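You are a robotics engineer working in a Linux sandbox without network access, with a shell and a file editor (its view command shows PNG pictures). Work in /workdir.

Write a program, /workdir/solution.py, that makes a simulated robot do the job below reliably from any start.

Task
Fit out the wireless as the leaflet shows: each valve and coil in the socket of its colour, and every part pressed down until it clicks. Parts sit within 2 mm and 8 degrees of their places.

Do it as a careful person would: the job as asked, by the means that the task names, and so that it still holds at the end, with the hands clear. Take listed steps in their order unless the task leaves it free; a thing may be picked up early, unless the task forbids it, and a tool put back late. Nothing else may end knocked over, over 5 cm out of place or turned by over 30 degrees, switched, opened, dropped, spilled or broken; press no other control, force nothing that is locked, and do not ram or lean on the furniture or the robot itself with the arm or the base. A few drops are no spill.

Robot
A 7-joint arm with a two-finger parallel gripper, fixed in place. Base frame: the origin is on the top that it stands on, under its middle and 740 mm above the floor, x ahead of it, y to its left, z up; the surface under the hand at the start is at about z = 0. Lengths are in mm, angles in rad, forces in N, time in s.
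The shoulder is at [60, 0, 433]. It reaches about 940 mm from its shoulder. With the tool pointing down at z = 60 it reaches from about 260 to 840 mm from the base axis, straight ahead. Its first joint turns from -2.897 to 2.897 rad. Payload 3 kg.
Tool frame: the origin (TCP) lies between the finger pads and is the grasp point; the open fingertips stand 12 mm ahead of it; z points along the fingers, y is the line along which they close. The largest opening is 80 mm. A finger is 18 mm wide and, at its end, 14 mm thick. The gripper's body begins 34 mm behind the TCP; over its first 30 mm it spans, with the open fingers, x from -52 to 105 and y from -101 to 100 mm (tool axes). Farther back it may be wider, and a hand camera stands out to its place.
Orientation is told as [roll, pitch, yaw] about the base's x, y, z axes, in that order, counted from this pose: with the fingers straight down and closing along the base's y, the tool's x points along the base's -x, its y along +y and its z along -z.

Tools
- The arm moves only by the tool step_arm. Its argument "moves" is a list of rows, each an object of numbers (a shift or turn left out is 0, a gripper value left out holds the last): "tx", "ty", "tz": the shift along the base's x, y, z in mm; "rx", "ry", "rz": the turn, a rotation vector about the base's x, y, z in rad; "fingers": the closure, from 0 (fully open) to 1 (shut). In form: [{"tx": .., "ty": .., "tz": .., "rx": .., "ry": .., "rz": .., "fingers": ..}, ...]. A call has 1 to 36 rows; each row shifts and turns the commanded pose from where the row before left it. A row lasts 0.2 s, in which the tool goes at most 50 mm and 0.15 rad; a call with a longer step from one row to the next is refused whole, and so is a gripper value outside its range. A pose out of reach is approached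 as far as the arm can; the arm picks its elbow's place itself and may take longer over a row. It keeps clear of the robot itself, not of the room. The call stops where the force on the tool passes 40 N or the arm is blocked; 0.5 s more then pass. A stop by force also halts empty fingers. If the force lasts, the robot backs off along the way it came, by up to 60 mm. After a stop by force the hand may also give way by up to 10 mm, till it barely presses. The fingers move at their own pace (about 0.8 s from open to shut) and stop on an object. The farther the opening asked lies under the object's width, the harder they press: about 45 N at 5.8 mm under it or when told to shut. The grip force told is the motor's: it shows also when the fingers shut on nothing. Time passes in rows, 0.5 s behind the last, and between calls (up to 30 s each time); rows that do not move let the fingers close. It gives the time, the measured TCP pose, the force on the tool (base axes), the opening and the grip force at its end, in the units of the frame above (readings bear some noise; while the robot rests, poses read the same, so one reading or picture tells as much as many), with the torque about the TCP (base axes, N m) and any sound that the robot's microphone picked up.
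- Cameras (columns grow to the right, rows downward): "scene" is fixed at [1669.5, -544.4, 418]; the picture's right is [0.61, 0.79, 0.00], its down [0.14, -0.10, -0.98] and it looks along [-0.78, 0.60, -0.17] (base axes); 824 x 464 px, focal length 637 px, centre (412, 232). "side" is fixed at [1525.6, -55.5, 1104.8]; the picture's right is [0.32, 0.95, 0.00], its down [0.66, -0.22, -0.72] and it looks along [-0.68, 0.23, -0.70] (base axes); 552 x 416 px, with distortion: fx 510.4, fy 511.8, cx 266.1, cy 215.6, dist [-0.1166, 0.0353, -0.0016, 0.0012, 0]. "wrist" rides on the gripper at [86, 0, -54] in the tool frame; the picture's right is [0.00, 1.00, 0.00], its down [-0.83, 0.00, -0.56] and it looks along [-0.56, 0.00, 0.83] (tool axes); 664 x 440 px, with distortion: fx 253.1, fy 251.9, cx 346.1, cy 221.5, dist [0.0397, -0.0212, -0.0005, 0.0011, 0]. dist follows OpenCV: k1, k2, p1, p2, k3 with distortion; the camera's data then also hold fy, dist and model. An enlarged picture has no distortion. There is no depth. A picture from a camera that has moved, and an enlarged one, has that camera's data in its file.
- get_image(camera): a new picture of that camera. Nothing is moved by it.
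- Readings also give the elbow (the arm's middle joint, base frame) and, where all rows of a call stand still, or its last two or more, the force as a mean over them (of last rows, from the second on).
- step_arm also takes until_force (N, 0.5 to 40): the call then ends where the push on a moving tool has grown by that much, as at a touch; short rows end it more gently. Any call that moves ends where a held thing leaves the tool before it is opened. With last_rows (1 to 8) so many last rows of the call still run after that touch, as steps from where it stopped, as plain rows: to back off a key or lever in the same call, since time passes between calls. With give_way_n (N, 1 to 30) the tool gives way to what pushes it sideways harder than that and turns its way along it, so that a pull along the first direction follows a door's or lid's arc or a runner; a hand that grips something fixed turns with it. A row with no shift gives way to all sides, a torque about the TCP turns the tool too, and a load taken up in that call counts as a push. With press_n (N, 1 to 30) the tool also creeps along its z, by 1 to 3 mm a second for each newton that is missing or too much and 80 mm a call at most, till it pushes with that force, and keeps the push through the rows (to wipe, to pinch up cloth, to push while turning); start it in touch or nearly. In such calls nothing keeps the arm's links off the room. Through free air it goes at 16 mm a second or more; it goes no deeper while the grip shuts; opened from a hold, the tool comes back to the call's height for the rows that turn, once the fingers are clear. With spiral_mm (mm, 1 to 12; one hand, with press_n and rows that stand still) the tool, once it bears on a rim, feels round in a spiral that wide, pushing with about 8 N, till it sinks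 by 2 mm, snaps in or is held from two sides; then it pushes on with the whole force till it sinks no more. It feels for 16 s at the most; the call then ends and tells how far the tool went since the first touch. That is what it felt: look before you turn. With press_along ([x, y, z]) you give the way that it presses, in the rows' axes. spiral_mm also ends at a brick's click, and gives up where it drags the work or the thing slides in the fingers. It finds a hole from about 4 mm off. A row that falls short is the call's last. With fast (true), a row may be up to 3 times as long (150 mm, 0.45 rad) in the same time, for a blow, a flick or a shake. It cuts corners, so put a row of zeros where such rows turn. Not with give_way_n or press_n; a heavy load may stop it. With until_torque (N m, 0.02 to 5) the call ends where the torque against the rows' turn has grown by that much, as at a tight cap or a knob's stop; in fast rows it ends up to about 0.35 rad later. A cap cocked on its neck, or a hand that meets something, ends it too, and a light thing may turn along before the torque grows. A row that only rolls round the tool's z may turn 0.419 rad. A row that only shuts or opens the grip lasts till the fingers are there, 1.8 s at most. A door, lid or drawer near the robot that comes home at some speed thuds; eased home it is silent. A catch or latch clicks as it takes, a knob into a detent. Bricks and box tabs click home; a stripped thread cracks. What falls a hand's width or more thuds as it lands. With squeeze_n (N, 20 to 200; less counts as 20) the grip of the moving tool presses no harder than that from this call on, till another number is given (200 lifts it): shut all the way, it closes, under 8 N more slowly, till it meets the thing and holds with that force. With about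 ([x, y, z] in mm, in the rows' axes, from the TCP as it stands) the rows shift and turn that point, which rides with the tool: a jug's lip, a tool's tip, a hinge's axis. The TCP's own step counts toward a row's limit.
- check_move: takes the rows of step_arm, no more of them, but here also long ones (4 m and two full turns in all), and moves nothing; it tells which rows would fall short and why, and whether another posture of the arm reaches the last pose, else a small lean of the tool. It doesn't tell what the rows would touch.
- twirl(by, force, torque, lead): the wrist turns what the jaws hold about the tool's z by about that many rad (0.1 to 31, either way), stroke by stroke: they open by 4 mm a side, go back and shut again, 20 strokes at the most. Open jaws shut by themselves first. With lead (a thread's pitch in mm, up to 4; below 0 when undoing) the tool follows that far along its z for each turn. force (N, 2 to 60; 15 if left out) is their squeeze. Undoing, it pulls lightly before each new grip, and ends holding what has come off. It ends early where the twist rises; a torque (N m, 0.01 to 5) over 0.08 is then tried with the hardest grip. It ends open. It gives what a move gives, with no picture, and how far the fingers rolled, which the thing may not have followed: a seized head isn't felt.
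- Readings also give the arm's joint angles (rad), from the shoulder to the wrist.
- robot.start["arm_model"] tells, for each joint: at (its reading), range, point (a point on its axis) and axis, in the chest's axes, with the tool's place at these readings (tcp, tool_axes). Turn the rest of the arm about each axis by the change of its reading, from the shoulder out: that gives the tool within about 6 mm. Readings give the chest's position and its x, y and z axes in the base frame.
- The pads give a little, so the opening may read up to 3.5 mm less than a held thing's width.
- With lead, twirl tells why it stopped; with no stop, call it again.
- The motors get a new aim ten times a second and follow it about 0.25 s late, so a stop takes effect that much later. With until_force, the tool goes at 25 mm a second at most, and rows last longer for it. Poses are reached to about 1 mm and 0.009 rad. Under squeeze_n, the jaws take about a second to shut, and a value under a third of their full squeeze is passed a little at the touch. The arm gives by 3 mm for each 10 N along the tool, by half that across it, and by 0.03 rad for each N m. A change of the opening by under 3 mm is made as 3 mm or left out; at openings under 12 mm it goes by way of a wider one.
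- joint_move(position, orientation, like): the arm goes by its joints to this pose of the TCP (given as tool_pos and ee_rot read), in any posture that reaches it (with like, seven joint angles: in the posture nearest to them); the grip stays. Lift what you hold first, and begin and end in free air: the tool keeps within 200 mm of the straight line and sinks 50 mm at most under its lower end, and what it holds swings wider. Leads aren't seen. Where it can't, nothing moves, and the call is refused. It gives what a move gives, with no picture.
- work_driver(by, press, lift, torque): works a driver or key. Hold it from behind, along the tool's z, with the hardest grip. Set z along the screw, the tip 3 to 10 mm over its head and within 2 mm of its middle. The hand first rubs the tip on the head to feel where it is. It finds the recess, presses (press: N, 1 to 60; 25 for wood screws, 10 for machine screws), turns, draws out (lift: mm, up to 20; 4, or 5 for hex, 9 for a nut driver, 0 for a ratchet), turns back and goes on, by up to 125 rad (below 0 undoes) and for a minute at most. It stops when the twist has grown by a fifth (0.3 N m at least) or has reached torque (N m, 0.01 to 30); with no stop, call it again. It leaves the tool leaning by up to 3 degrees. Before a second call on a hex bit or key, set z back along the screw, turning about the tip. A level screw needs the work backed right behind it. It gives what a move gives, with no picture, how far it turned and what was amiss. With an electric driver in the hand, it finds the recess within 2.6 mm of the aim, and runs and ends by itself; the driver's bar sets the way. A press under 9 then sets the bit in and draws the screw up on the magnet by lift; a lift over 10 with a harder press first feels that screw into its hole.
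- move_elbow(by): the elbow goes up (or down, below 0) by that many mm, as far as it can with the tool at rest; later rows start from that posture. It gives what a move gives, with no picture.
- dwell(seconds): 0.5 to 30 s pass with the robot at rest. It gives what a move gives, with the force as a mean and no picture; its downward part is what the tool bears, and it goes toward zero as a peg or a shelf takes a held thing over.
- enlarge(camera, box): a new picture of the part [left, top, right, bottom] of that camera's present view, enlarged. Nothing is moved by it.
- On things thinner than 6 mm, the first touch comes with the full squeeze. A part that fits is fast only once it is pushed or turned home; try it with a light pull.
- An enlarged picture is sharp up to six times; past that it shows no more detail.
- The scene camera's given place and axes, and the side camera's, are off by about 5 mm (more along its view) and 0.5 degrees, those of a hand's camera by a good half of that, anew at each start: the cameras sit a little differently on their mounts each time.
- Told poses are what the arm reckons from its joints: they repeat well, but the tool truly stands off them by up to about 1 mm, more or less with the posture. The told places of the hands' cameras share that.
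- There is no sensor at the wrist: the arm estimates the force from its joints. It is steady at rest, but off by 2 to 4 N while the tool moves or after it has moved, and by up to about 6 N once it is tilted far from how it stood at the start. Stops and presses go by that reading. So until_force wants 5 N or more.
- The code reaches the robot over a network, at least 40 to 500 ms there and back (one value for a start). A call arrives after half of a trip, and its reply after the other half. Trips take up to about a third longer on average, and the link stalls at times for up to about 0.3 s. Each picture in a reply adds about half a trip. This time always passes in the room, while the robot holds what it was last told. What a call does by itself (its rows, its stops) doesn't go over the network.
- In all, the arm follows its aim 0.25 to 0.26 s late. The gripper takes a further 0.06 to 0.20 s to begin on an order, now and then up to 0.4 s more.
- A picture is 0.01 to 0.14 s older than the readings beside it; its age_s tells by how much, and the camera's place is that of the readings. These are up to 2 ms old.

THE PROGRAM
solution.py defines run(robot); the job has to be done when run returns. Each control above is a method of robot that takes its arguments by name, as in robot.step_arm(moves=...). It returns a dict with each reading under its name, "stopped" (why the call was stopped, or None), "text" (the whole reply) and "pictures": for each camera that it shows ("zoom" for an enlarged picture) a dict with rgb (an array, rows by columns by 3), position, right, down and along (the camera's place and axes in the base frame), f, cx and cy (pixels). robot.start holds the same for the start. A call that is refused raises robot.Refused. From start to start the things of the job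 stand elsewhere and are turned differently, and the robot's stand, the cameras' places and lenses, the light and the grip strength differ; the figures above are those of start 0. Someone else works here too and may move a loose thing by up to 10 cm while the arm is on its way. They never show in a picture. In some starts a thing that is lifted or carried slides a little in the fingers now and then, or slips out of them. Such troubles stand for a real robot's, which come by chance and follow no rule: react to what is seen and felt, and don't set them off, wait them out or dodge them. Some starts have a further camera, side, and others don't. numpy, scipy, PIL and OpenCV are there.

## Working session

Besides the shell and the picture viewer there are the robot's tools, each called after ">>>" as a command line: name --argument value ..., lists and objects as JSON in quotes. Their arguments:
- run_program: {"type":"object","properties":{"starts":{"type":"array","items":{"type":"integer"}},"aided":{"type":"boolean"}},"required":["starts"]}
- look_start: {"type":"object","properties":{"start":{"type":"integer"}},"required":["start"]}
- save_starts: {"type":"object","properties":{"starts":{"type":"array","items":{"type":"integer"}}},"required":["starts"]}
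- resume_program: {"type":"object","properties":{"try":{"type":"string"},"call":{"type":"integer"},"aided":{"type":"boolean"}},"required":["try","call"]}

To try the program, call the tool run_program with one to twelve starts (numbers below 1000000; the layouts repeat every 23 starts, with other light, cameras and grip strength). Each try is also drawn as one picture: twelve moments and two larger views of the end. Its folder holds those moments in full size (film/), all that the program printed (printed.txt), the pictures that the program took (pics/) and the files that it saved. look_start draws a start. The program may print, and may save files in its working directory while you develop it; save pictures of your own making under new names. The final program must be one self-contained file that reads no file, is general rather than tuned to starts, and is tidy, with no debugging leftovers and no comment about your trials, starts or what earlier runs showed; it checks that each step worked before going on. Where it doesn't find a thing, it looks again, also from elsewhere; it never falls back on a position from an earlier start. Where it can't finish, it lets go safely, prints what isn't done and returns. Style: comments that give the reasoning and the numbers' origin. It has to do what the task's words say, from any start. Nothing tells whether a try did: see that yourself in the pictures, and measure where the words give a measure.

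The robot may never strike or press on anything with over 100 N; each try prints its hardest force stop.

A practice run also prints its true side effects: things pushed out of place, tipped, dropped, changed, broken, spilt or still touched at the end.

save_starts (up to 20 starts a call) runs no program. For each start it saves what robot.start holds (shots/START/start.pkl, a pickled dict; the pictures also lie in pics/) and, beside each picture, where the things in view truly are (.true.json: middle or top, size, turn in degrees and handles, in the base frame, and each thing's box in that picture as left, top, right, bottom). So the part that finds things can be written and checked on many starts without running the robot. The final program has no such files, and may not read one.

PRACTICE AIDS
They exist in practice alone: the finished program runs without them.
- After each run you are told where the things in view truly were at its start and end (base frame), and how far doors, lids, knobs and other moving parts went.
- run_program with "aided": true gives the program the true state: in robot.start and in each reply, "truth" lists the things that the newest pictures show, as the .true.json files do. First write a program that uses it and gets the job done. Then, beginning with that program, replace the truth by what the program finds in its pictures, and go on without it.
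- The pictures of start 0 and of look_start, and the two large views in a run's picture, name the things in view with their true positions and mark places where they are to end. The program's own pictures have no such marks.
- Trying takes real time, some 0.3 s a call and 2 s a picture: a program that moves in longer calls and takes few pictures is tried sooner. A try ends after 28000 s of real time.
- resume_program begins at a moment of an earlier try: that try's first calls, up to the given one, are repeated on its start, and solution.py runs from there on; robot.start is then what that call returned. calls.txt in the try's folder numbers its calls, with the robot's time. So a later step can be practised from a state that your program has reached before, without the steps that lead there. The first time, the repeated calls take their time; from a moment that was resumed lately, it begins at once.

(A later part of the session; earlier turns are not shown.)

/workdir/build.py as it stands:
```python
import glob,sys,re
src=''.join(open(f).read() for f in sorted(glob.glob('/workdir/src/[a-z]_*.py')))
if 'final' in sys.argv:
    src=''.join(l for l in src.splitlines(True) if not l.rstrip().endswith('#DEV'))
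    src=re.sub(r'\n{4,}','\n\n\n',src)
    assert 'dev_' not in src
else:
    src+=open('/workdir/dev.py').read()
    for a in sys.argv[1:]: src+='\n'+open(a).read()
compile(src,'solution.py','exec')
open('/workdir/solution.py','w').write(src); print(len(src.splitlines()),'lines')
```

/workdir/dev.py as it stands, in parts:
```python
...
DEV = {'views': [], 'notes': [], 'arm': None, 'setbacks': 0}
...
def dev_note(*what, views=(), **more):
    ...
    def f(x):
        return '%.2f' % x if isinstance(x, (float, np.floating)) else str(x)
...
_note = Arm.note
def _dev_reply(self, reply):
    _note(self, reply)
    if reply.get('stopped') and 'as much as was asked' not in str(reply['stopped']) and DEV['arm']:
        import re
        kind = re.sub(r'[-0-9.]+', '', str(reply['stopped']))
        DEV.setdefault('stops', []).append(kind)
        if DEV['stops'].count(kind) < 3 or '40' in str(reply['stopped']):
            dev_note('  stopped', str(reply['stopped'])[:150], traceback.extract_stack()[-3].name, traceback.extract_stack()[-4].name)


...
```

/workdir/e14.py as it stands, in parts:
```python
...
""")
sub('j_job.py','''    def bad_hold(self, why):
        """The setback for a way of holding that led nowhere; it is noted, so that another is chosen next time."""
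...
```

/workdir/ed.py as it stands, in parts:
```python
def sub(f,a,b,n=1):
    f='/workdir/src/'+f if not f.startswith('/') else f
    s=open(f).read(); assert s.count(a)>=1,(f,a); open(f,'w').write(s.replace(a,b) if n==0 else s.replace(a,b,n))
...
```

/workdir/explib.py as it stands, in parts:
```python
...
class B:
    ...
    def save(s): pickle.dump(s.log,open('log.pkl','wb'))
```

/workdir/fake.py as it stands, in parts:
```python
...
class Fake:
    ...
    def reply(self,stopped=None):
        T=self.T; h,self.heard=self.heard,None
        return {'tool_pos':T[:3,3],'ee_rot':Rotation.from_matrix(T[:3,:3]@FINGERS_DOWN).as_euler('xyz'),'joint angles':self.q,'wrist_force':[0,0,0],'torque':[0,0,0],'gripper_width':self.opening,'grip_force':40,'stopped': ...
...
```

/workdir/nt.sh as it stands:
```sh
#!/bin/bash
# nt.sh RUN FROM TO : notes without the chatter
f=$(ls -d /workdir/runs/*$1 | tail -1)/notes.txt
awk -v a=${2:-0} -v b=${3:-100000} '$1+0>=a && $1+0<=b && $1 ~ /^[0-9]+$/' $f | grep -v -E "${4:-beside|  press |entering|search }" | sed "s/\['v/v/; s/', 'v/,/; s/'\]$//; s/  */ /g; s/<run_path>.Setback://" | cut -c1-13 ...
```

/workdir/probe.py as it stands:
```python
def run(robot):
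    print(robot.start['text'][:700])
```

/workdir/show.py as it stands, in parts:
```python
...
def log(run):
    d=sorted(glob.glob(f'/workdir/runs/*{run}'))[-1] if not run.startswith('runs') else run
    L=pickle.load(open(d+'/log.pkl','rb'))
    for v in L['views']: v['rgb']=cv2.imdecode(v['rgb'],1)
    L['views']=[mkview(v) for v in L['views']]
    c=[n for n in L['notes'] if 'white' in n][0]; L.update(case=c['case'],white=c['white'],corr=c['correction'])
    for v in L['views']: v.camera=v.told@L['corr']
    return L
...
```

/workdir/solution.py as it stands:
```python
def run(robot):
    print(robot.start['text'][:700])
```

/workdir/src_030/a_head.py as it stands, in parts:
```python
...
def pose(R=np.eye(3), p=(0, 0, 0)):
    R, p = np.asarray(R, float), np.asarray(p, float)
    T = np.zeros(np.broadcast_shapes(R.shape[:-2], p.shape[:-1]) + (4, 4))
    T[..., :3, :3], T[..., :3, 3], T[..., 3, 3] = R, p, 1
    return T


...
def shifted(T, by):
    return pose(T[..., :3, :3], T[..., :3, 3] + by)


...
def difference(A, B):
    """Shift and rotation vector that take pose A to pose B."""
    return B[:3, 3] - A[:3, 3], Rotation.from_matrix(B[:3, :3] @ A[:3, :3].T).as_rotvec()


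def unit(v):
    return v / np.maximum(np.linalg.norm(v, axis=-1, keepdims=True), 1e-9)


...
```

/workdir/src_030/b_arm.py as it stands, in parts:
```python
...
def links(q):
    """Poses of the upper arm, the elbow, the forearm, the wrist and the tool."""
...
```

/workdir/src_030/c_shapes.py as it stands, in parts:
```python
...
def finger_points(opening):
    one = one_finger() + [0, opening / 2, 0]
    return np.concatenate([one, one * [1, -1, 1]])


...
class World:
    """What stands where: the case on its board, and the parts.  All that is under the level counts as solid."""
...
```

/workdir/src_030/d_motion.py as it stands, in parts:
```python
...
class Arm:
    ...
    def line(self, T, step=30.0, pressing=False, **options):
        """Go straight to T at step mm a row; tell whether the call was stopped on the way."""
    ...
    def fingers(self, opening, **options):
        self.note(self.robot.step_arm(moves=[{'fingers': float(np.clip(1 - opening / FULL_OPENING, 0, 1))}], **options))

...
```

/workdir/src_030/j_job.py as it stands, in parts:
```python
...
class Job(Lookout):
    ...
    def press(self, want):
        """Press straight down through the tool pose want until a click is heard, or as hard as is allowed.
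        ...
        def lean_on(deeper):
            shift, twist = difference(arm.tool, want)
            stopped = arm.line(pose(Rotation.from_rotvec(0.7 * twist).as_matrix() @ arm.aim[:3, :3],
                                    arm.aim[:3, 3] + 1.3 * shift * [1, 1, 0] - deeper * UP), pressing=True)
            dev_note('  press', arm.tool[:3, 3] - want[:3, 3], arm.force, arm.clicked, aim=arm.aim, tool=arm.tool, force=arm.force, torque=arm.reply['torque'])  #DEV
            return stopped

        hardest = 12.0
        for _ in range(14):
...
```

View /workdir/pics/a.png

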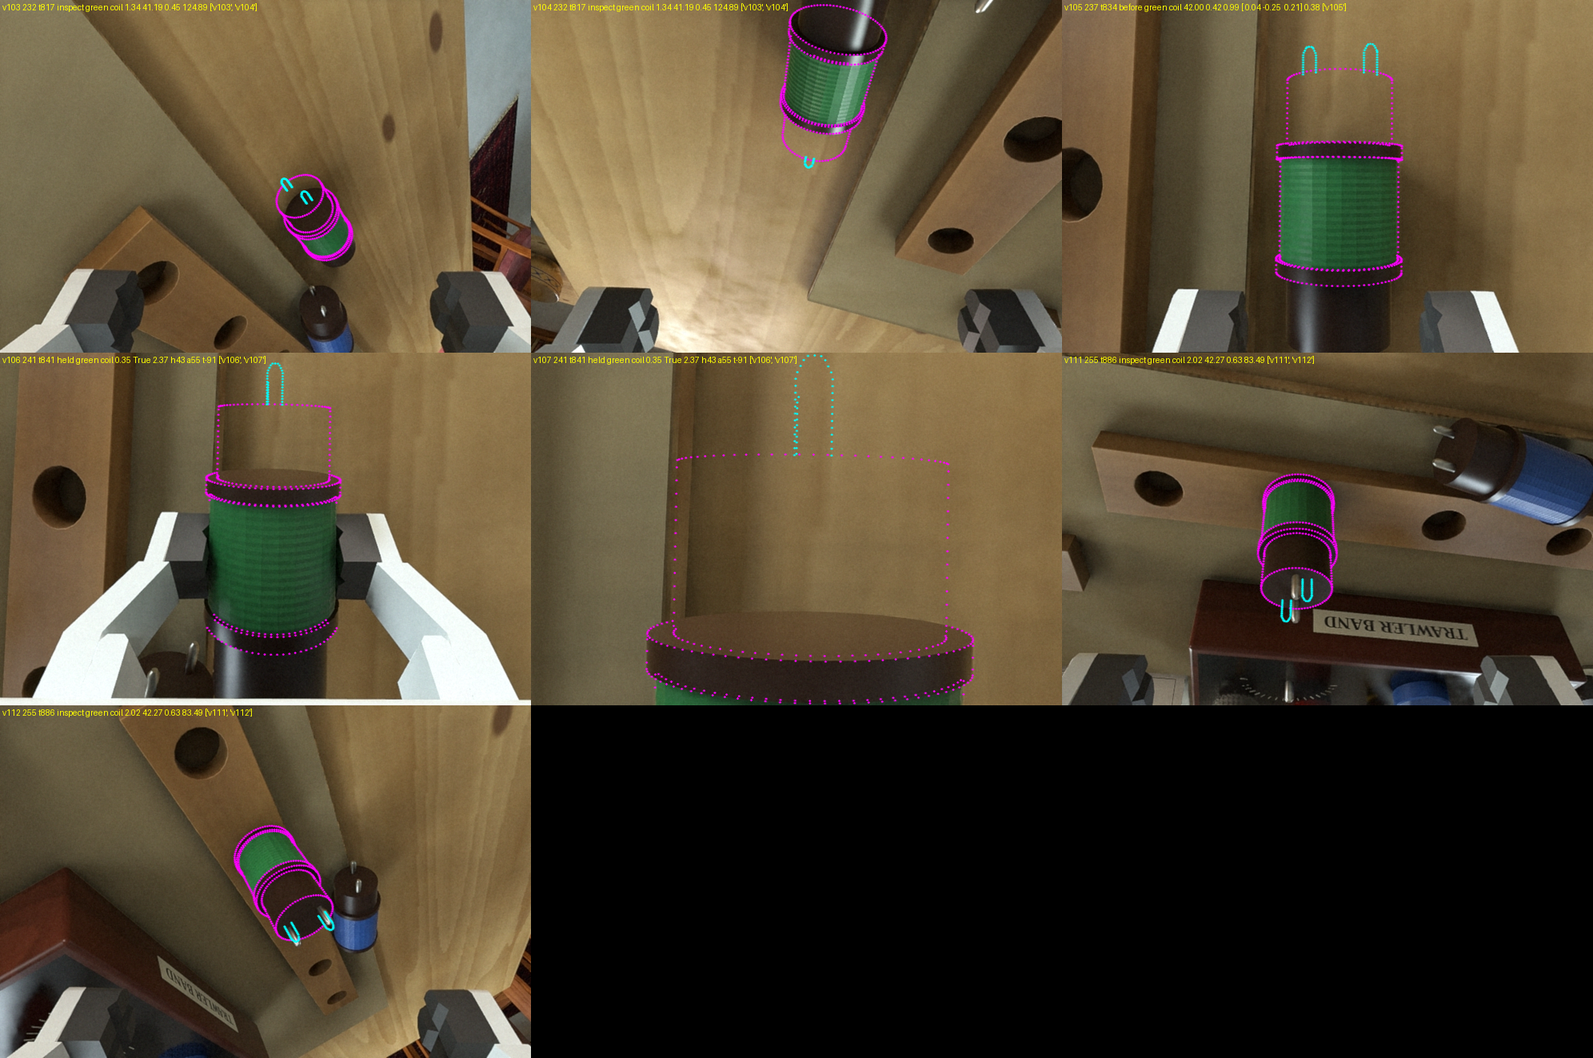

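>>> resume_program --try "runs/030_start11510" --call 138

```text
start 11510: the program ran to its end; ended at 346 s after 0 calls; force stops 1, the hardest at 40 N; side effects: none; picture: runs/033_start11510/film.png
truly, at the start (base frame, mm): grey radio valve middle [226.0, -392.0, 26.0], turned -179.0 degrees; gold radio valve middle [202.0, -310.0, 29.0], turned 67.0 degrees; red radio valve middle [715.0, -358.0, 29.0], turned -42.0 degrees; green tuning coil middle [346.0, -423.0, 19.0], turned 0.0 degrees; blue tuning coil middle [537.0, -445.0, 19.0], turned -45.0 degrees; frame aerial middle [437.0, -266.0, 63.0], turned -2.0 degrees; screening can middle [194.0, -238.0, 35.0], turned 80.0 degrees; tuning knob middle [280.0, -236.0, 24.0], turned 126.0 degrees; beige work board middle [480.0, -240.0, 12.0], turned 0.0 degrees
truly, at the end (base frame, mm): grey radio valve middle [383.0, -136.0, 109.0], turned 0.0 degrees; gold radio valve middle [203.0, -310.0, 29.0], turned 67.0 degrees; red radio valve middle [715.0, -358.0, 29.0], turned -42.0 degrees; green tuning coil middle [346.0, -423.0, 19.0], turned 0.0 degrees; blue tuning coil middle [537.0, -445.0, 19.0], turned -46.0 degrees; frame aerial middle [437.0, -267.0, 63.0], turned 0.0 degrees; screening can middle [195.0, -238.0, 35.0], turned 80.0 degrees; tuning knob middle [280.0, -236.0, 24.0], turned 126.0 degrees; wireless case middle [480.0, -175.0, 46.0], turned 0.0 degrees; beige work board middle [480.0, -240.0, 12.0], turned 0.0 degrees
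time_s: 345.5
tool_pos: [381.6, -136.1, 179.8]
ee_rot: [0.007, 0.002, 2.609]
wrist_force: [-1.7, -2.2, 0.5]
torque: [0.3, -0.17, -0.15]
gripper_width: 0.0
grip_force: 0.0
joint angles: [-2.011, 0.562, 1.34, 2.765, -1.216, 0.593, -2.173]
elbow: [54.0, -200.8, 690.0]
joints allow a turn about the tool's z of: [4.887, -1.571]
chest position: [-0.0, 0.1, 433.0]
chest axes: [[1.0, 0.0, 0.0], [0.0, 1.0, 0.0], [0.0, 0.0, 1.0]]
stops so far: 1, the hardest at 40 N
```

```bash
cd /workdir; ls runs/030_start11510/pics | grep png | tr '\n' ' ' | cut -c1-2200; cat runs/032_start11510/calls.txt | tail -3
```

```text
000_scene.png 000_side.png 000_wrist.png 002_zoom.png 005_zoom.png 007_zoom.png 010_zoom.png 013_zoom.png 016_zoom.png 019_zoom.png 021_zoom.png 024_zoom.png 027_zoom.png 030_zoom.png 033_zoom.png 036_zoom.png 039_zoom.png 042_zoom.png 045_zoom.png 048_zoom.png 051_zoom.png 053_zoom.png 056_zoom.png 058_zoom.png 061_zoom.png 063_zoom.png 066_zoom.png 068_zoom.png 072_zoom.png 075_zoom.png 080_zoom.png 086_zoom.png 087_zoom.png 091_zoom.png 092_zoom.png 097_zoom.png 098_zoom.png 099_zoom.png 110_zoom.png 111_zoom.png 122_zoom.png 123_zoom.png 129_zoom.png 130_zoom.png 168_zoom.png 172_zoom.png 174_zoom.png 179_zoom.png 185_zoom.png 186_zoom.png 190_zoom.png 191_zoom.png 193_zoom.png 206_zoom.png 210_zoom.png 212_zoom.png 218_zoom.png 225_zoom.png 226_zoom.png 230_zoom.png 231_zoom.png 232_zoom.png 251_zoom.png 255_zoom.png 258_zoom.png 263_zoom.png 269_zoom.png 270_zoom.png 274_zoom.png 275_zoom.png 276_zoom.png 292_zoom.png 296_zoom.png 299_zoom.png 302_zoom.png 308_zoom.png 309_zoom.png 315_zoom.png 318_zoom.png 320_zoom.png 322_zoom.png 324_zoom.png 326_zoom.png 328_zoom.png 331_zoom.png 334_zoom.png 336_zoom.png 339_zoom.png 345_zoom.png 346_zoom.png 350_zoom.png 351_zoom.png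 352_zoom.png 359_zoom.png 360_zoom.png 376_zoom.png 380_zoom.png 382_zoom.png 387_zoom.png 394_zoom.png 395_zoom.png 399_zoom.png 400_zoom.png 401_zoom.png 414_zoom.png 416_zoom.png 420_zoom.png 426_zoom.png 427_zoom.png 430_zoom.png 431_zoom.png 432_zoom.png 447_zoom.png 451_zoom.png 453_zoom.png 457_zoom.png 463_zoom.png 465_zoom.png 468_zoom.png 469_zoom.png 470_zoom.png 483_zoom.png 487_zoom.png 489_zoom.png 493_zoom.png 498_zoom.png 499_zoom.png 502_zoom.png 503_zoom.png 504_zoom.png 519_zoom.png 521_zoom.png 524_zoom.png 
125 327.6 s joint_move
126 329.1 s step_arm
127 330.8 s step_arm
```

>>> resume_program --try "runs/030_start11510" --call 333

```text
start 11510: the program ran to its end; ended at 766 s after 0 calls; force stops 1, the hardest at 58 N; side effects: wl can is still touched; picture: runs/034_start11510/film.png
truly, at the start (base frame, mm): grey radio valve middle [226.0, -392.0, 26.0], turned -179.0 degrees; gold radio valve middle [202.0, -310.0, 29.0], turned 67.0 degrees; red radio valve middle [715.0, -358.0, 29.0], turned -42.0 degrees; green tuning coil middle [346.0, -423.0, 19.0], turned 0.0 degrees; blue tuning coil middle [537.0, -445.0, 19.0], turned -45.0 degrees; frame aerial middle [437.0, -266.0, 63.0], turned -2.0 degrees; screening can middle [194.0, -238.0, 35.0], turned 80.0 degrees; tuning knob middle [280.0, -236.0, 24.0], turned 126.0 degrees; beige work board middle [480.0, -240.0, 12.0], turned 0.0 degrees
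truly, at the end (base frame, mm): grey radio valve middle [387.0, -125.0, 109.0], turned -3.0 degrees; gold radio valve middle [457.0, -129.0, 116.0], turned -3.0 degrees; red radio valve middle [523.0, -132.0, 116.0], turned -93.0 degrees; green tuning coil middle [346.0, -423.0, 19.0], turned 0.0 degrees; blue tuning coil middle [537.0, -445.0, 19.0], turned -46.0 degrees; frame aerial middle [716.0, -84.0, 35.0], turned -62.0 degrees; screening can middle [390.0, -125.0, 117.0], turned -138.0 degrees; tuning knob middle [281.0, -236.0, 24.0], turned 126.0 degrees; wireless case middle [482.0, -168.0, 46.0], turned -3.0 degrees; beige work board middle [481.0, -240.0, 12.0], turned 0.0 degrees
1.04 times; it has an f, cx and cy of its own
```

```bash
cd /workdir; python - <<'EOF'
from PIL import Image, ImageDraw
import glob
E=[l.split()[0] for l in open('runs/030_start11510/calls.txt') if 'enlarge' in l]
fs=sorted(glob.glob('runs/030_start11510/pics/*_zoom.png')); print(len(E),len(fs))
m=dict(zip(map(int,E),fs))
ks=[263,269,270,276,298,304,305,308,309,310,317,318]
M=Image.new('RGB',(440*4,292*3))
for i,k in enumerate(ks):
    im=Image.open(m[k]).convert('RGB').resize((440,292)); ImageDraw.Draw(im).text((3,3),str(k),fill='yellow'); M.paste(im,(440*(i%4),292*(i//4)))
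M.save('pics/b.png')
EOF
```

```text
130 130
```

View /workdir/pics/b.png

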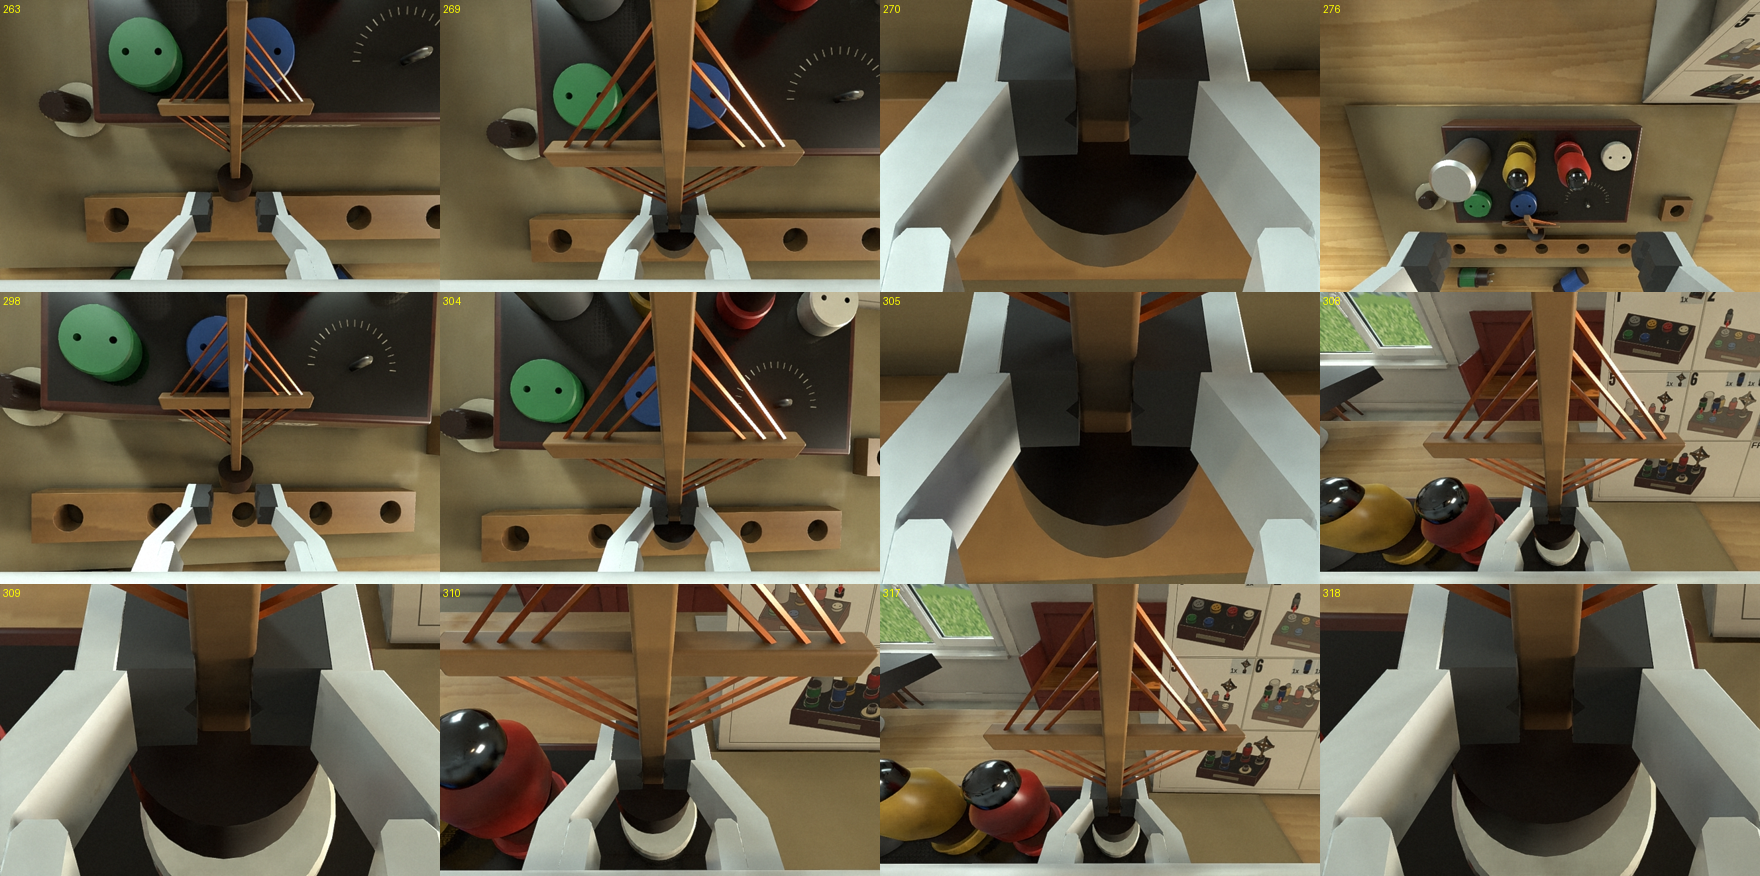

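```bash
cd /workdir; python build.py final; cat > probe_thumb.py <<'EOF'

def run(robot):
    job = Job(robot); arm = job.arm
    _n = Arm.note
    def note(self, reply):
        _n(self, reply)
        print(np.round(self.tool[:3, 3], 1), np.round(self.force, 1), reply.get('heard'), str(reply['stopped'])[:60], [l for l in reply['text'].splitlines() if 'so far' in l])
    Arm.note = note
    arm.line(shifted(arm.aim, -17 * UP), until_force=TOUCH)
    job.press(arm.tool)
    arm.line(shifted(arm.aim, 20 * UP))
EOF
cat probe_thumb.py >> solution.py
```

```text
2645 lines
```

>>> resume_program --try "runs/030_start11510" --call 127

```text
start 11510: the program crashed; ended at 331 s after 0 calls; force stops 0; side effects: none; picture: runs/035_start11510/film.png
truly, at the start (base frame, mm): grey radio valve middle [226.0, -392.0, 26.0], turned -179.0 degrees; gold radio valve middle [202.0, -310.0, 29.0], turned 67.0 degrees; red radio valve middle [715.0, -358.0, 29.0], turned -42.0 degrees; green tuning coil middle [346.0, -423.0, 19.0], turned 0.0 degrees; blue tuning coil middle [537.0, -445.0, 19.0], turned -45.0 degrees; frame aerial middle [437.0, -266.0, 63.0], turned -2.0 degrees; screening can middle [194.0, -238.0, 35.0], turned 80.0 degrees; tuning knob middle [280.0, -236.0, 24.0], turned 126.0 degrees; beige work board middle [480.0, -240.0, 12.0], turned 0.0 degrees
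truly, at the end (base frame, mm): grey radio valve middle [383.0, -136.0, 112.0], turned 1.0 degrees; gold radio valve middle [203.0, -310.0, 29.0], turned 67.0 degrees; red radio valve middle [715.0, -358.0, 29.0], turned -42.0 degrees; green tuning coil middle [346.0, -423.0, 19.0], turned 0.0 degrees; blue tuning coil middle [537.0, -445.0, 19.0], turned -46.0 degrees; frame aerial middle [437.0, -267.0, 63.0], turned 0.0 degrees; screening can middle [195.0, -238.0, 35.0], turned 80.0 degrees; tuning knob middle [280.0, -236.0, 24.0], turned 126.0 degrees; wireless case middle [480.0, -175.0, 46.0], turned 0.0 degrees; beige work board middle [480.0, -240.0, 12.0], turned 0.0 degrees
Traceback (most recent call last):
  File "solution.py", line 2648, in run
    job = Job(robot); arm = job.arm
  File "solution.py", line 2242, in __init__
    super().__init__(Arm(robot))
    ~~~~~~~~~~~~~~~~^^^^^^^^^^^^
  File "solution.py", line 1951, in __init__
    self.arm, self.camera = arm, Camera(arm)
                                 ~~~~~~^^^^^
  File "solution.py", line 979, in __init__
    self.lens = arm.robot.start['pictures']['wrist']
                ~~~~~~~~~~~~~~~~~~~~~~~~~~~^^^^^^^^^
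KeyError: 'wrist'
```

```bash
cd /workdir; sed -i 's/job = Job(robot); arm = job.arm/job = Job.__new__(Job); arm = job.arm = Arm(robot)/' probe_thumb.py; python build.py final; cat probe_thumb.py >> solution.py
```

```text
2645 lines
```

>>> resume_program --try "runs/030_start11510" --call 127

```text
start 11510: the program ran to its end; ended at 342 s after 8 calls; force stops 0; side effects: none; picture: runs/036_start11510/film.png
truly, at the start (base frame, mm): grey radio valve middle [226.0, -392.0, 26.0], turned -179.0 degrees; gold radio valve middle [202.0, -310.0, 29.0], turned 67.0 degrees; red radio valve middle [715.0, -358.0, 29.0], turned -42.0 degrees; green tuning coil middle [346.0, -423.0, 19.0], turned 0.0 degrees; blue tuning coil middle [537.0, -445.0, 19.0], turned -45.0 degrees; frame aerial middle [437.0, -266.0, 63.0], turned -2.0 degrees; screening can middle [194.0, -238.0, 35.0], turned 80.0 degrees; tuning knob middle [280.0, -236.0, 24.0], turned 126.0 degrees; beige work board middle [480.0, -240.0, 12.0], turned 0.0 degrees
truly, at the end (base frame, mm): grey radio valve middle [383.0, -137.0, 109.0], turned 0.0 degrees; gold radio valve middle [203.0, -310.0, 29.0], turned 67.0 degrees; red radio valve middle [715.0, -358.0, 29.0], turned -42.0 degrees; green tuning coil middle [346.0, -423.0, 19.0], turned 0.0 degrees; blue tuning coil middle [537.0, -445.0, 19.0], turned -46.0 degrees; frame aerial middle [437.0, -267.0, 63.0], turned 0.0 degrees; screening can middle [195.0, -238.0, 35.0], turned 80.0 degrees; tuning knob middle [280.0, -236.0, 24.0], turned 126.0 degrees; wireless case middle [480.0, -175.0, 46.0], turned 0.0 degrees; beige work board middle [480.0, -240.0, 12.0], turned 0.0 degrees
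[ 381.2 -136.8  164.1] [-1.4 -2.2 -0.6] None stopped in row 1: the force on the tool changed by as much a []
[ 381.4 -136.7  164. ] [-2.4 -2.   5.4] None None []
[ 382.  -136.3  164.1] [-2.9 -1.5 12.4] None None []
[ 381.5 -137.4  163.6] [-2.1 -1.2 19.4] None None []
[ 380.8 -137.   160.7] [-2.6 -2.1 15.8] snap None []
[ 380.7 -136.5  160.6] [-6.4 -4.3 24.3] None None []
[ 381.2 -137.1  160.8] [-3.8 -2.4  2.8] None None []
[ 381.5 -136.7  180.4] [-2.1 -2.5 -2.1] None None []
```

```bash
cd /workdir; python build.py; sed -n 1,30p show.py; cat > t52.py <<'EOF'
import os; os.environ['OMP_NUM_THREADS']=os.environ['OPENBLAS_NUM_THREADS']='1'
from show import *
rows=[];op=[]
for d in sorted(glob.glob('runs/02[789]_*')+glob.glob('runs/031_*')):
    L=log(d); prev=None
    for n in L['notes']:
        w=n['line'].split()
        if w[2]=='press':
            if prev is not None:
                s,t=difference(prev['aim'],n['aim'])
                rows.append((np.linalg.norm(s[:2]),np.linalg.norm(t),np.linalg.norm(n['force']),np.linalg.norm(n['force'])-np.linalg.norm(prev['force']),d[5:],n['line'][:90]))
            prev=n
        else: prev=None
        if w[2]=='==':
            W=World(L['case'],n['parts']); T=links(n['q'][None])[-1]
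            op.append((W.gap(T,np.concatenate([finger_points(o) for o in (50,65,80)]))[0],d[5:],n['line'][:50]))
a=np.array([r[:4] for r in rows]); print(len(a),np.percentile(a,[50,90,99,100],axis=0))
for k in (0,2,3):
    print(k); [print('%.1f %.3f %.1f %.1f'%r[:4],*r[4:]) for r in sorted(rows,key=lambda r:-r[k])[:5]]
print(len(op)); [print(o) for o in sorted(op)[:6]]
EOF
python t52.py
```

```text
2759 lines
import sys
from data import *
def log(run):
    d=sorted(glob.glob(f'/workdir/runs/*{run}'))[-1] if not run.startswith('runs') else run
    L=pickle.load(open(d+'/log.pkl','rb'))
    for v in L['views']: v['rgb']=cv2.imdecode(v['rgb'],1)
    L['views']=[mkview(v) for v in L['views']]
    c=[n for n in L['notes'] if 'white' in n][0]; L.update(case=c['case'],white=c['white'],corr=c['correction'])
    for v in L['views']: v.camera=v.told@L['corr']
    return L
MARKS={'case':CASE_MARKS,'rack':RACK_MARKS}
if __name__=='__main__':
    L=log(sys.argv[1]); ims=[]; lab=[]
    for a in sys.argv[2].split(','):
        if a[0]=='v': ims.append(L['views'][int(a[1:])].rgb.astype(np.uint8)); lab.append(a); continue
        n=L['notes'][int(a)]
        for k in n['views'][-4:]:
            items=[(MARKS.get(s,s),T) for s,T in n.get('items',[])]
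            ims.append(draw(L['views'][k],items,World(L['case'],{a:b for a,b in n['parts'].items() if a not in dict(n.get('items',[]))}))); lab.append('v%d '%k+n['line'][:90])
    n=min(len(ims),2 if len(ims)<=4 else 3)
    mont(ims,'pics/a.png',n,float(sys.argv[3]) if len(sys.argv)>3 else 1 if n<3 else .8,lab)
1234 [[3.81596465e-01 3.09589983e-03 1.78881231e+01 4.40135848e+00]
 [8.98368287e-01 5.09375182e-03 2.71782260e+01 7.13693239e+00]
 [1.92605177e+00 6.99985888e-03 3.43222244e+01 9.94165252e+00]
 [3.07570759e+00 9.03437875e-03 4.04962961e+01 1.31646295e+01]]
0
3.1 0.004 28.9 3.9 027_start4601 175 t797   press [ 0.72  2.25 -0.51] [ 8.7 12.4 24.6] True 
3.1 0.007 36.6 7.7 027_start4601 176 t798   press [ 0.52  2.05 -0.61] [12.2 20.3 27.9] True 
2.5 0.005 25.7 6.1 027_start4603 118 t492   press [-1.01  1.43 -0.59] [-2.9 10.  23.5] True 
2.3 0.002 27.5 1.8 027_start4603 119 t493   press [-1.01  1.43 -0.69] [-4.9 13.5 23.5] True 
2.3 0.003 29.9 2.4 027_start4603 120 t495   press [-0.91  1.33 -0.79] [-6.6 17.3 23.5] True 
2
0.3 0.002 40.5 13.2 028_start6910 249 t767   press [-0.19 -0.13  0.22] [-12.5   7.9  37.7] True 
1.3 0.003 38.3 4.1 028_start6910 293 t889   press [-0.52  0.73 -0.36] [-16.3  14.1  31.7] True 
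2.1 0.003 38.0 4.3 029_start6921 103 t365   press [-1.31  0.73 -0.84] [-20.1  10.3  30.6] True 
1.9 0.002 36.8 3.1 029_start6919 276 t771   press [-0.89 -0.94  0.72] [-16.5 -13.1  30.2] True 
3.1 0.007 36.6 7.7 027_start4601 176 t798   press [ 0.52  2.05 -0.61] [12.2 20.3 27.9] True 
3
0.3 0.002 40.5 13.2 028_start6910 249 t767   press [-0.19 -0.13  0.22] [-12.5   7.9  37.7] True 
2.0 0.002 30.6 11.8 029_start6919 274 t769   press [-0.99 -1.04  0.72] [-11.   -8.4  27.3] True 
0.2 0.001 15.2 11.5 027_start4608 106 t532   press [-0.05  0.07  3.43] [ 1.5 -2.9 14.8] False 
0.5 0.004 17.1 11.1 029_start6918 108 t361   press [ 0.46 -0.01  4.23] [-2.1 -0.5 17. ] False 
0.2 0.001 11.8 10.8 028_start6912 114 t484   press [0.53 0.05 4.49] [-2.6 -1.  11.5] False 
443
(np.float32(14.5), '031_start11506', '116 t378 == next gold valve [] ')
(np.float32(15.125935), '029_start9201', "36 t244 == next grey valve ['gold valve', 'green c")
(np.float32(15.477807), '031_start11510', '233 t852 == next blue coil [] ')
(np.float32(15.550322), '027_start4601', '329 t1150 == next blue coil [] ')
(np.float32(16.00781), '028_start6910', '91 t342 == next gold valve [] ')
(np.float32(16.283087), '027_start4601', "34 t217 == next grey valve ['gold valve', 'green c")
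```

```bash
cd /workdir; python - <<'EOF'
from PIL import Image, ImageDraw
import glob
E=[l.split()[0] for l in open('runs/030_start11510/calls.txt') if 'enlarge' in l]
fs=sorted(glob.glob('runs/030_start11510/pics/*_zoom.png'))
m=dict(zip(map(int,E),fs))
ks=[59,69,74,76,86,104,140,149,185,227,333,344,355,357,369,375,385,411,421,445]
M=Image.new('RGB',(360*5,240*4))
for i,k in enumerate(ks):
    im=Image.open(m[k]).convert('RGB').resize((360,240)); ImageDraw.Draw(im).text((3,3),str(k),fill='yellow'); M.paste(im,(360*(i%5),240*(i//5)))
M.save('pics/b.png')
EOF
```

```text
(no output)
```

View /workdir/pics/b.png

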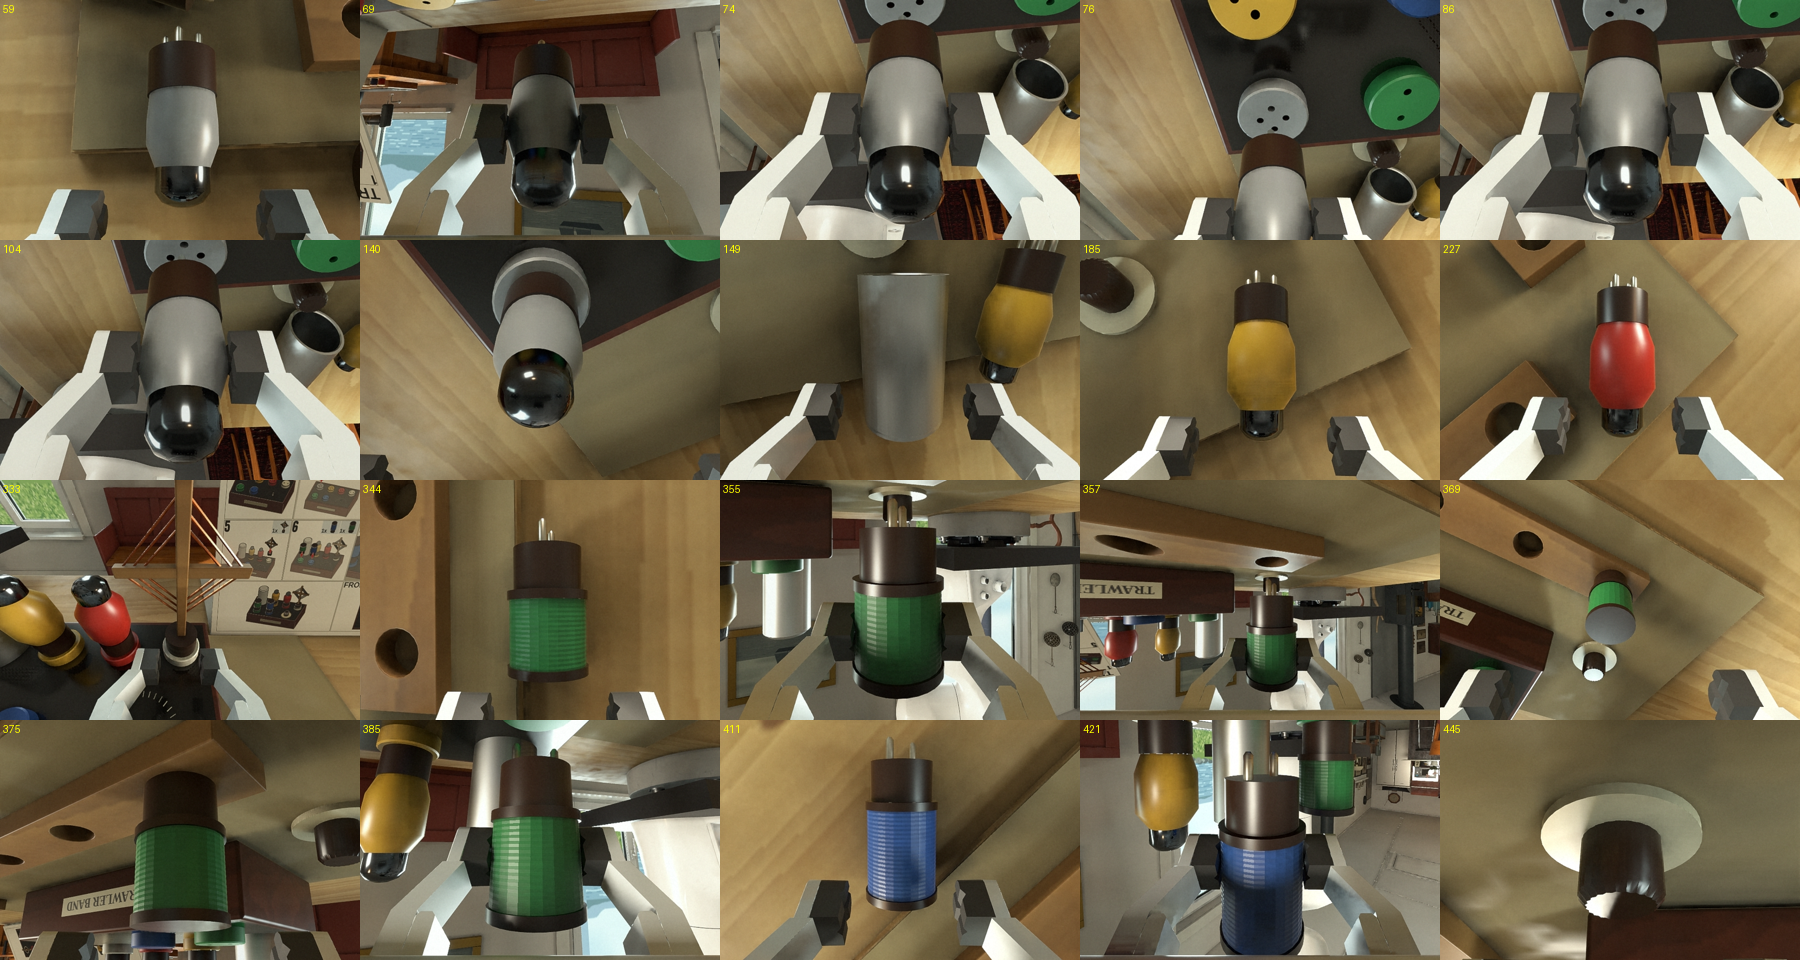

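```bash
cd /workdir; cat > /tmp/e2.py <<'EOF'
from ed import *
sub('j_job.py',"""            shift, twist = difference(arm.tool, want)
            stopped = arm.line(pose(Rotation.from_rotvec(0.7 * twist).as_matrix() @ arm.aim[:3, :3],
                                    arm.aim[:3, 3] + 1.3 * shift * [1, 1, 0] - deeper * UP), pressing=True)
""","""            shift, twist = difference(arm.tool, want)
            way = unit(shift * [1, 1, 0])
            # 1.5 mm across the tool make 10 N; where that much already resists, it is the socket that holds the part.
            back = min(1.3 * shift @ way, 1.5) * way * (arm.force @ way > -10)
            stopped = arm.line(pose(Rotation.from_rotvec(0.7 * twist).as_matrix() @ arm.aim[:3, :3],
                                    arm.aim[:3, 3] + back - deeper * UP), pressing=True)
""")
sub('j_job.py',"""            arm.line(shifted(arm.aim, 20 * UP))
            arm.fingers(FULL_OPENING)
""","""            arm.line(shifted(arm.aim, 20 * UP))
""")
sub('/workdir/dev.py',"""    _note(self, reply)
""","""    _note(self, reply)
    far = [l for l in str(reply.get('text')).splitlines() if 'stops so far' in l]
    if far and far[0] != DEV.get('far'):
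        DEV['far'] = far[0]
        where = ' < '.join(f.name for f in traceback.extract_stack()[-2:-7:-1])
        dev_note('!! FORCE', far[0], where, self.force)
        print('FORCE', len(DEV['notes']) - 1, far[0], where)
""")
EOF
PYTHONPATH=. python /tmp/e2.py
cat > xthumb.py <<'EOF'
_press = Job.press
def _skip(self, want):
    if self.arm.held:
        self.arm.line(shifted(self.arm.tool, -0.3 * UP))
    else:
        dev_note('thumb')
        _press(self, want)
Job.press = _skip
EOF
python build.py xthumb.py
```

```text
2776 lines
```

>>> run_program --starts '[11510,11506,11500,11509]'

```text
start 11510: the program ran to its end; ended at 1286 s after 553 calls; force stops 0; side effects: none; picture: runs/037_start11510/film.png
truly, at the start (base frame, mm): grey radio valve middle [226.0, -392.0, 26.0], turned -179.0 degrees; gold radio valve middle [202.0, -310.0, 29.0], turned 67.0 degrees; red radio valve middle [715.0, -358.0, 29.0], turned -42.0 degrees; green tuning coil middle [346.0, -423.0, 19.0], turned 0.0 degrees; blue tuning coil middle [537.0, -445.0, 19.0], turned -45.0 degrees; frame aerial middle [437.0, -266.0, 63.0], turned -2.0 degrees; screening can middle [194.0, -238.0, 35.0], turned 80.0 degrees; tuning knob middle [280.0, -236.0, 24.0], turned 126.0 degrees; beige work board middle [480.0, -240.0, 12.0], turned 0.0 degrees
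truly, at the end (base frame, mm): grey radio valve middle [382.0, -137.0, 109.0], turned 91.0 degrees; gold radio valve middle [452.0, -137.0, 116.0], turned 0.0 degrees; red radio valve middle [519.0, -137.0, 116.0], turned -90.0 degrees; green tuning coil middle [382.0, -215.0, 104.0], turned 0.0 degrees; blue tuning coil middle [452.0, -215.0, 110.0], turned 0.0 degrees; frame aerial middle [585.0, -137.0, 142.0], turned 0.0 degrees; screening can middle [382.0, -137.0, 115.0], turned -138.0 degrees; tuning knob middle [550.0, -215.0, 82.0], turned -123.0 degrees; wireless case middle [480.0, -175.0, 46.0], turned 0.0 degrees; beige work board middle [480.0, -240.0, 12.0], turned 0.0 degrees
Setback: the grey valve left the fingers
Setback: the aerial left the fingers
All parts are seated and have clicked.
seated 8 setbacks 2 sim 1285 real 1524 cpu 207 views 146

start 11506: the program ran to its end; ended at 992 s after 555 calls; force stops 0; side effects: none; picture: runs/037_start11506/film.png
truly, at the start (base frame, mm): grey radio valve middle [346.0, 265.0, 26.0], turned -84.0 degrees; gold radio valve middle [455.0, 437.0, 19.0], turned 58.0 degrees; red radio valve middle [326.0, 711.0, 29.0], turned 155.0 degrees; green tuning coil middle [432.0, 560.0, 20.0], turned -56.0 degrees; blue tuning coil middle [437.0, 487.0, 19.0], turned -83.0 degrees; frame aerial middle [260.0, 725.0, 86.0], turned 90.0 degrees; screening can middle [265.0, 293.0, 36.0], turned 127.0 degrees; tuning knob middle [145.0, 281.0, 24.0], turned 112.0 degrees; wireless case middle [175.0, 480.0, 46.0], turned 90.0 degrees; beige work board middle [240.0, 480.0, 12.0], turned 90.0 degrees
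truly, at the end (base frame, mm): grey radio valve middle [137.0, 383.0, 109.0], turned 0.0 degrees; gold radio valve middle [138.0, 453.0, 116.0], turned -179.0 degrees; red radio valve middle [138.0, 519.0, 116.0], turned 90.0 degrees; green tuning coil middle [215.0, 382.0, 104.0], turned -90.0 degrees; blue tuning coil middle [215.0, 452.0, 110.0], turned 90.0 degrees; frame aerial middle [137.0, 585.0, 142.0], turned -89.0 degrees; screening can middle [137.0, 382.0, 115.0], turned -26.0 degrees; tuning knob middle [215.0, 550.0, 82.0], turned 0.0 degrees; wireless case middle [175.0, 480.0, 46.0], turned 90.0 degrees; beige work board middle [240.0, 480.0, 12.0], turned 90.0 degrees
All parts are seated and have clicked.
seated 8 setbacks 0 sim 992 real 1261 cpu 209 views 139

start 11500: the program ran to its end; ended at 982 s after 520 calls; force stops 0; side effects: none; picture: runs/037_start11500/film.png
truly, at the start (base frame, mm): grey radio valve middle [391.0, 155.0, 26.0], turned 103.0 degrees; gold radio valve middle [776.0, 208.0, 29.0], turned 114.0 degrees; red radio valve middle [692.0, 210.0, 29.0], turned -178.0 degrees; green tuning coil middle [587.0, 58.0, 19.0], turned 79.0 degrees; blue tuning coil middle [313.0, 158.0, 29.0], turned 79.0 degrees; frame aerial middle [725.0, 290.0, 86.0], turned 0.0 degrees; screening can middle [263.0, 282.0, 36.0], turned 33.0 degrees; tuning knob middle [264.0, 362.0, 24.0], turned -116.0 degrees
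truly, at the end (base frame, mm): grey radio valve middle [382.0, 413.0, 109.0], turned -180.0 degrees; gold radio valve middle [452.0, 413.0, 116.0], turned 0.0 degrees; red radio valve middle [518.0, 413.0, 116.0], turned -89.0 degrees; green tuning coil middle [382.0, 335.0, 104.0], turned -180.0 degrees; blue tuning coil middle [452.0, 335.0, 110.0], turned 1.0 degrees; frame aerial middle [585.0, 413.0, 142.0], turned 0.0 degrees; screening can middle [382.0, 413.0, 115.0], turned 16.0 degrees; tuning knob middle [550.0, 335.0, 82.0], turned 13.0 degrees; wireless case middle [480.0, 375.0, 46.0], turned 0.0 degrees; beige work board middle [480.0, 310.0, 12.0], turned 0.0 degrees
Setback: the blue coil left the fingers
All parts are seated and have clicked.
seated 8 setbacks 1 sim 982 real 1231 cpu 228 views 130

start 11509: the program ran to its end; ended at 914 s after 437 calls; force stops 1, the hardest at 40 N; side effects: none; picture: runs/037_start11509/film.png
truly, at the start (base frame, mm): grey radio valve middle [655.0, -123.0, 16.0], turned -44.0 degrees; gold radio valve middle [640.0, 91.0, 29.0], turned 126.0 degrees; red radio valve middle [731.0, 294.0, 29.0], turned 109.0 degrees; green tuning coil middle [793.0, 186.0, 19.0], turned 148.0 degrees; blue tuning coil middle [766.0, 138.0, 19.0], turned 17.0 degrees; frame aerial middle [727.0, 381.0, 19.0], turned -107.0 degrees; screening can middle [370.0, 0.0, 36.0], turned 133.0 degrees; tuning knob middle [276.0, 71.0, 24.0], turned 45.0 degrees; wireless case middle [463.0, 216.0, 46.0], turned 45.0 degrees; beige work board middle [509.0, 170.0, 12.0], turned 45.0 degrees; wireless leaflet middle [584.0, 619.0, 133.0], turned 45.0 degrees
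truly, at the end (base frame, mm): grey radio valve middle [368.0, 174.0, 109.0], turned 135.0 degrees; gold radio valve middle [417.0, 223.0, 116.0], turned -45.0 degrees; red radio valve middle [464.0, 270.0, 116.0], turned 135.0 degrees; green tuning coil middle [422.0, 118.0, 104.0], turned -135.0 degrees; blue tuning coil middle [472.0, 168.0, 110.0], turned -135.0 degrees; frame aerial middle [511.0, 317.0, 142.0], turned -135.0 degrees; screening can middle [367.0, 173.0, 115.0], turned -115.0 degrees; tuning knob middle [541.0, 237.0, 82.0], turned 100.0 degrees; wireless case middle [463.0, 216.0, 46.0], turned 45.0 degrees; beige work board middle [509.0, 170.0, 12.0], turned 45.0 degrees
FORCE 56 stops so far: 1, the hardest at 40 N line < lean_on < press < _skip < thumb
All parts are seated and have clicked.
seated 8 setbacks 0 sim 913 real 1120 cpu 180 views 114
```

```bash
cd /workdir; cp probe.py solution.py; ./nt.sh 037_start11510 0 10000 'beside|  press |entering|search |spin|sight|outside|inspect|check|touched|at grip|seat costs|before|arrive' | grep -B6 -A1 SETBACK
```

```text
0 t20 case [ 479.46 -174.39 -0.39] 23 
27 t193 == next grey valve [] 
35 t214 grip grey valve 2.24 h40 a40 t80 32.00 
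39 t233 gripped 30.40 32.00 [ 1.6 -5.4 2.1] 40.30 
40 t236 stopped stopped in row 1: the held thing left the tool; the commanded pose is now the measured one take move 
41 t237 !! SETBACK <run_path>.Dropped: the grey valve left the fingers 
47 t289 == next grey valve [] 
--
193 t743 held aerial 0.36 False 4.80 h35 a-109 t-178 v81,82
194 t755 == next aerial [] 
199 t768 grip aerial 7.96 h38 a-80 t180 7.60 
203 t786 gripped 7.20 7.60 [ 0.8 -3.7 1.9] 40.10 
204 t789 held aerial 0.51 False 0.84 h38 a-80 t180 v86,87
206 t794 stopped stopped in row 6: the held thing left the tool; the commanded pose is now the measured one travel come 
208 t795 !! SETBACK <run_path>.Dropped: the aerial left the fingers 
213 t851 == next aerial [] 
```

>>> resume_program --try "runs/030_start11510" --call 271

```text
start 11510: the program ran to its end; ended at 648 s after 0 calls; force stops 0; side effects: wl aerial is still touched; picture: runs/038_start11510/film.png
truly, at the start (base frame, mm): grey radio valve middle [226.0, -392.0, 26.0], turned -179.0 degrees; gold radio valve middle [202.0, -310.0, 29.0], turned 67.0 degrees; red radio valve middle [715.0, -358.0, 29.0], turned -42.0 degrees; green tuning coil middle [346.0, -423.0, 19.0], turned 0.0 degrees; blue tuning coil middle [537.0, -445.0, 19.0], turned -45.0 degrees; frame aerial middle [437.0, -266.0, 63.0], turned -2.0 degrees; screening can middle [194.0, -238.0, 35.0], turned 80.0 degrees; tuning knob middle [280.0, -236.0, 24.0], turned 126.0 degrees; beige work board middle [480.0, -240.0, 12.0], turned 0.0 degrees
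truly, at the end (base frame, mm): grey radio valve middle [383.0, -136.0, 109.0], turned 0.0 degrees; gold radio valve middle [453.0, -137.0, 116.0], turned 0.0 degrees; red radio valve middle [519.0, -137.0, 116.0], turned -90.0 degrees; green tuning coil middle [346.0, -423.0, 19.0], turned 0.0 degrees; blue tuning coil middle [537.0, -445.0, 19.0], turned -46.0 degrees; frame aerial middle [584.0, -137.0, 196.0], turned 0.0 degrees; screening can middle [382.0, -137.0, 115.0], turned -138.0 degrees; tuning knob middle [280.0, -236.0, 24.0], turned 126.0 degrees; wireless case middle [480.0, -175.0, 46.0], turned 0.0 degrees; beige work board middle [480.0, -240.0, 12.0], turned 0.0 degrees; wireless leaflet middle [850.0, 25.0, 133.0], turned 0.0 degrees
time_s: 647.6
tool_pos: [583.8, -138.1, 171.5]
ee_rot: [-0.014, 1.391, -1.583]
wrist_force: [-1.2, -6.0, 2.8]
torque: [-0.09, 0.14, -0.12]
gripper_width: 7.2
grip_force: 40.1
joint angles: [-0.553, 0.923, -0.052, 1.627, 0.998, 1.756, 0.473]
elbow: [314.0, -161.8, 558.0]
joints allow a turn about the tool's z of: [1.571, -4.887]
chest position: [-0.0, 0.1, 433.0]
chest axes: [[1.0, 0.0, 0.0], [0.0, 1.0, 0.0], [0.0, 0.0, 1.0]]
stops so far: 1, the hardest at 40 N
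```

```bash
cd /workdir; python build.py
```

```text
2767 lines
```

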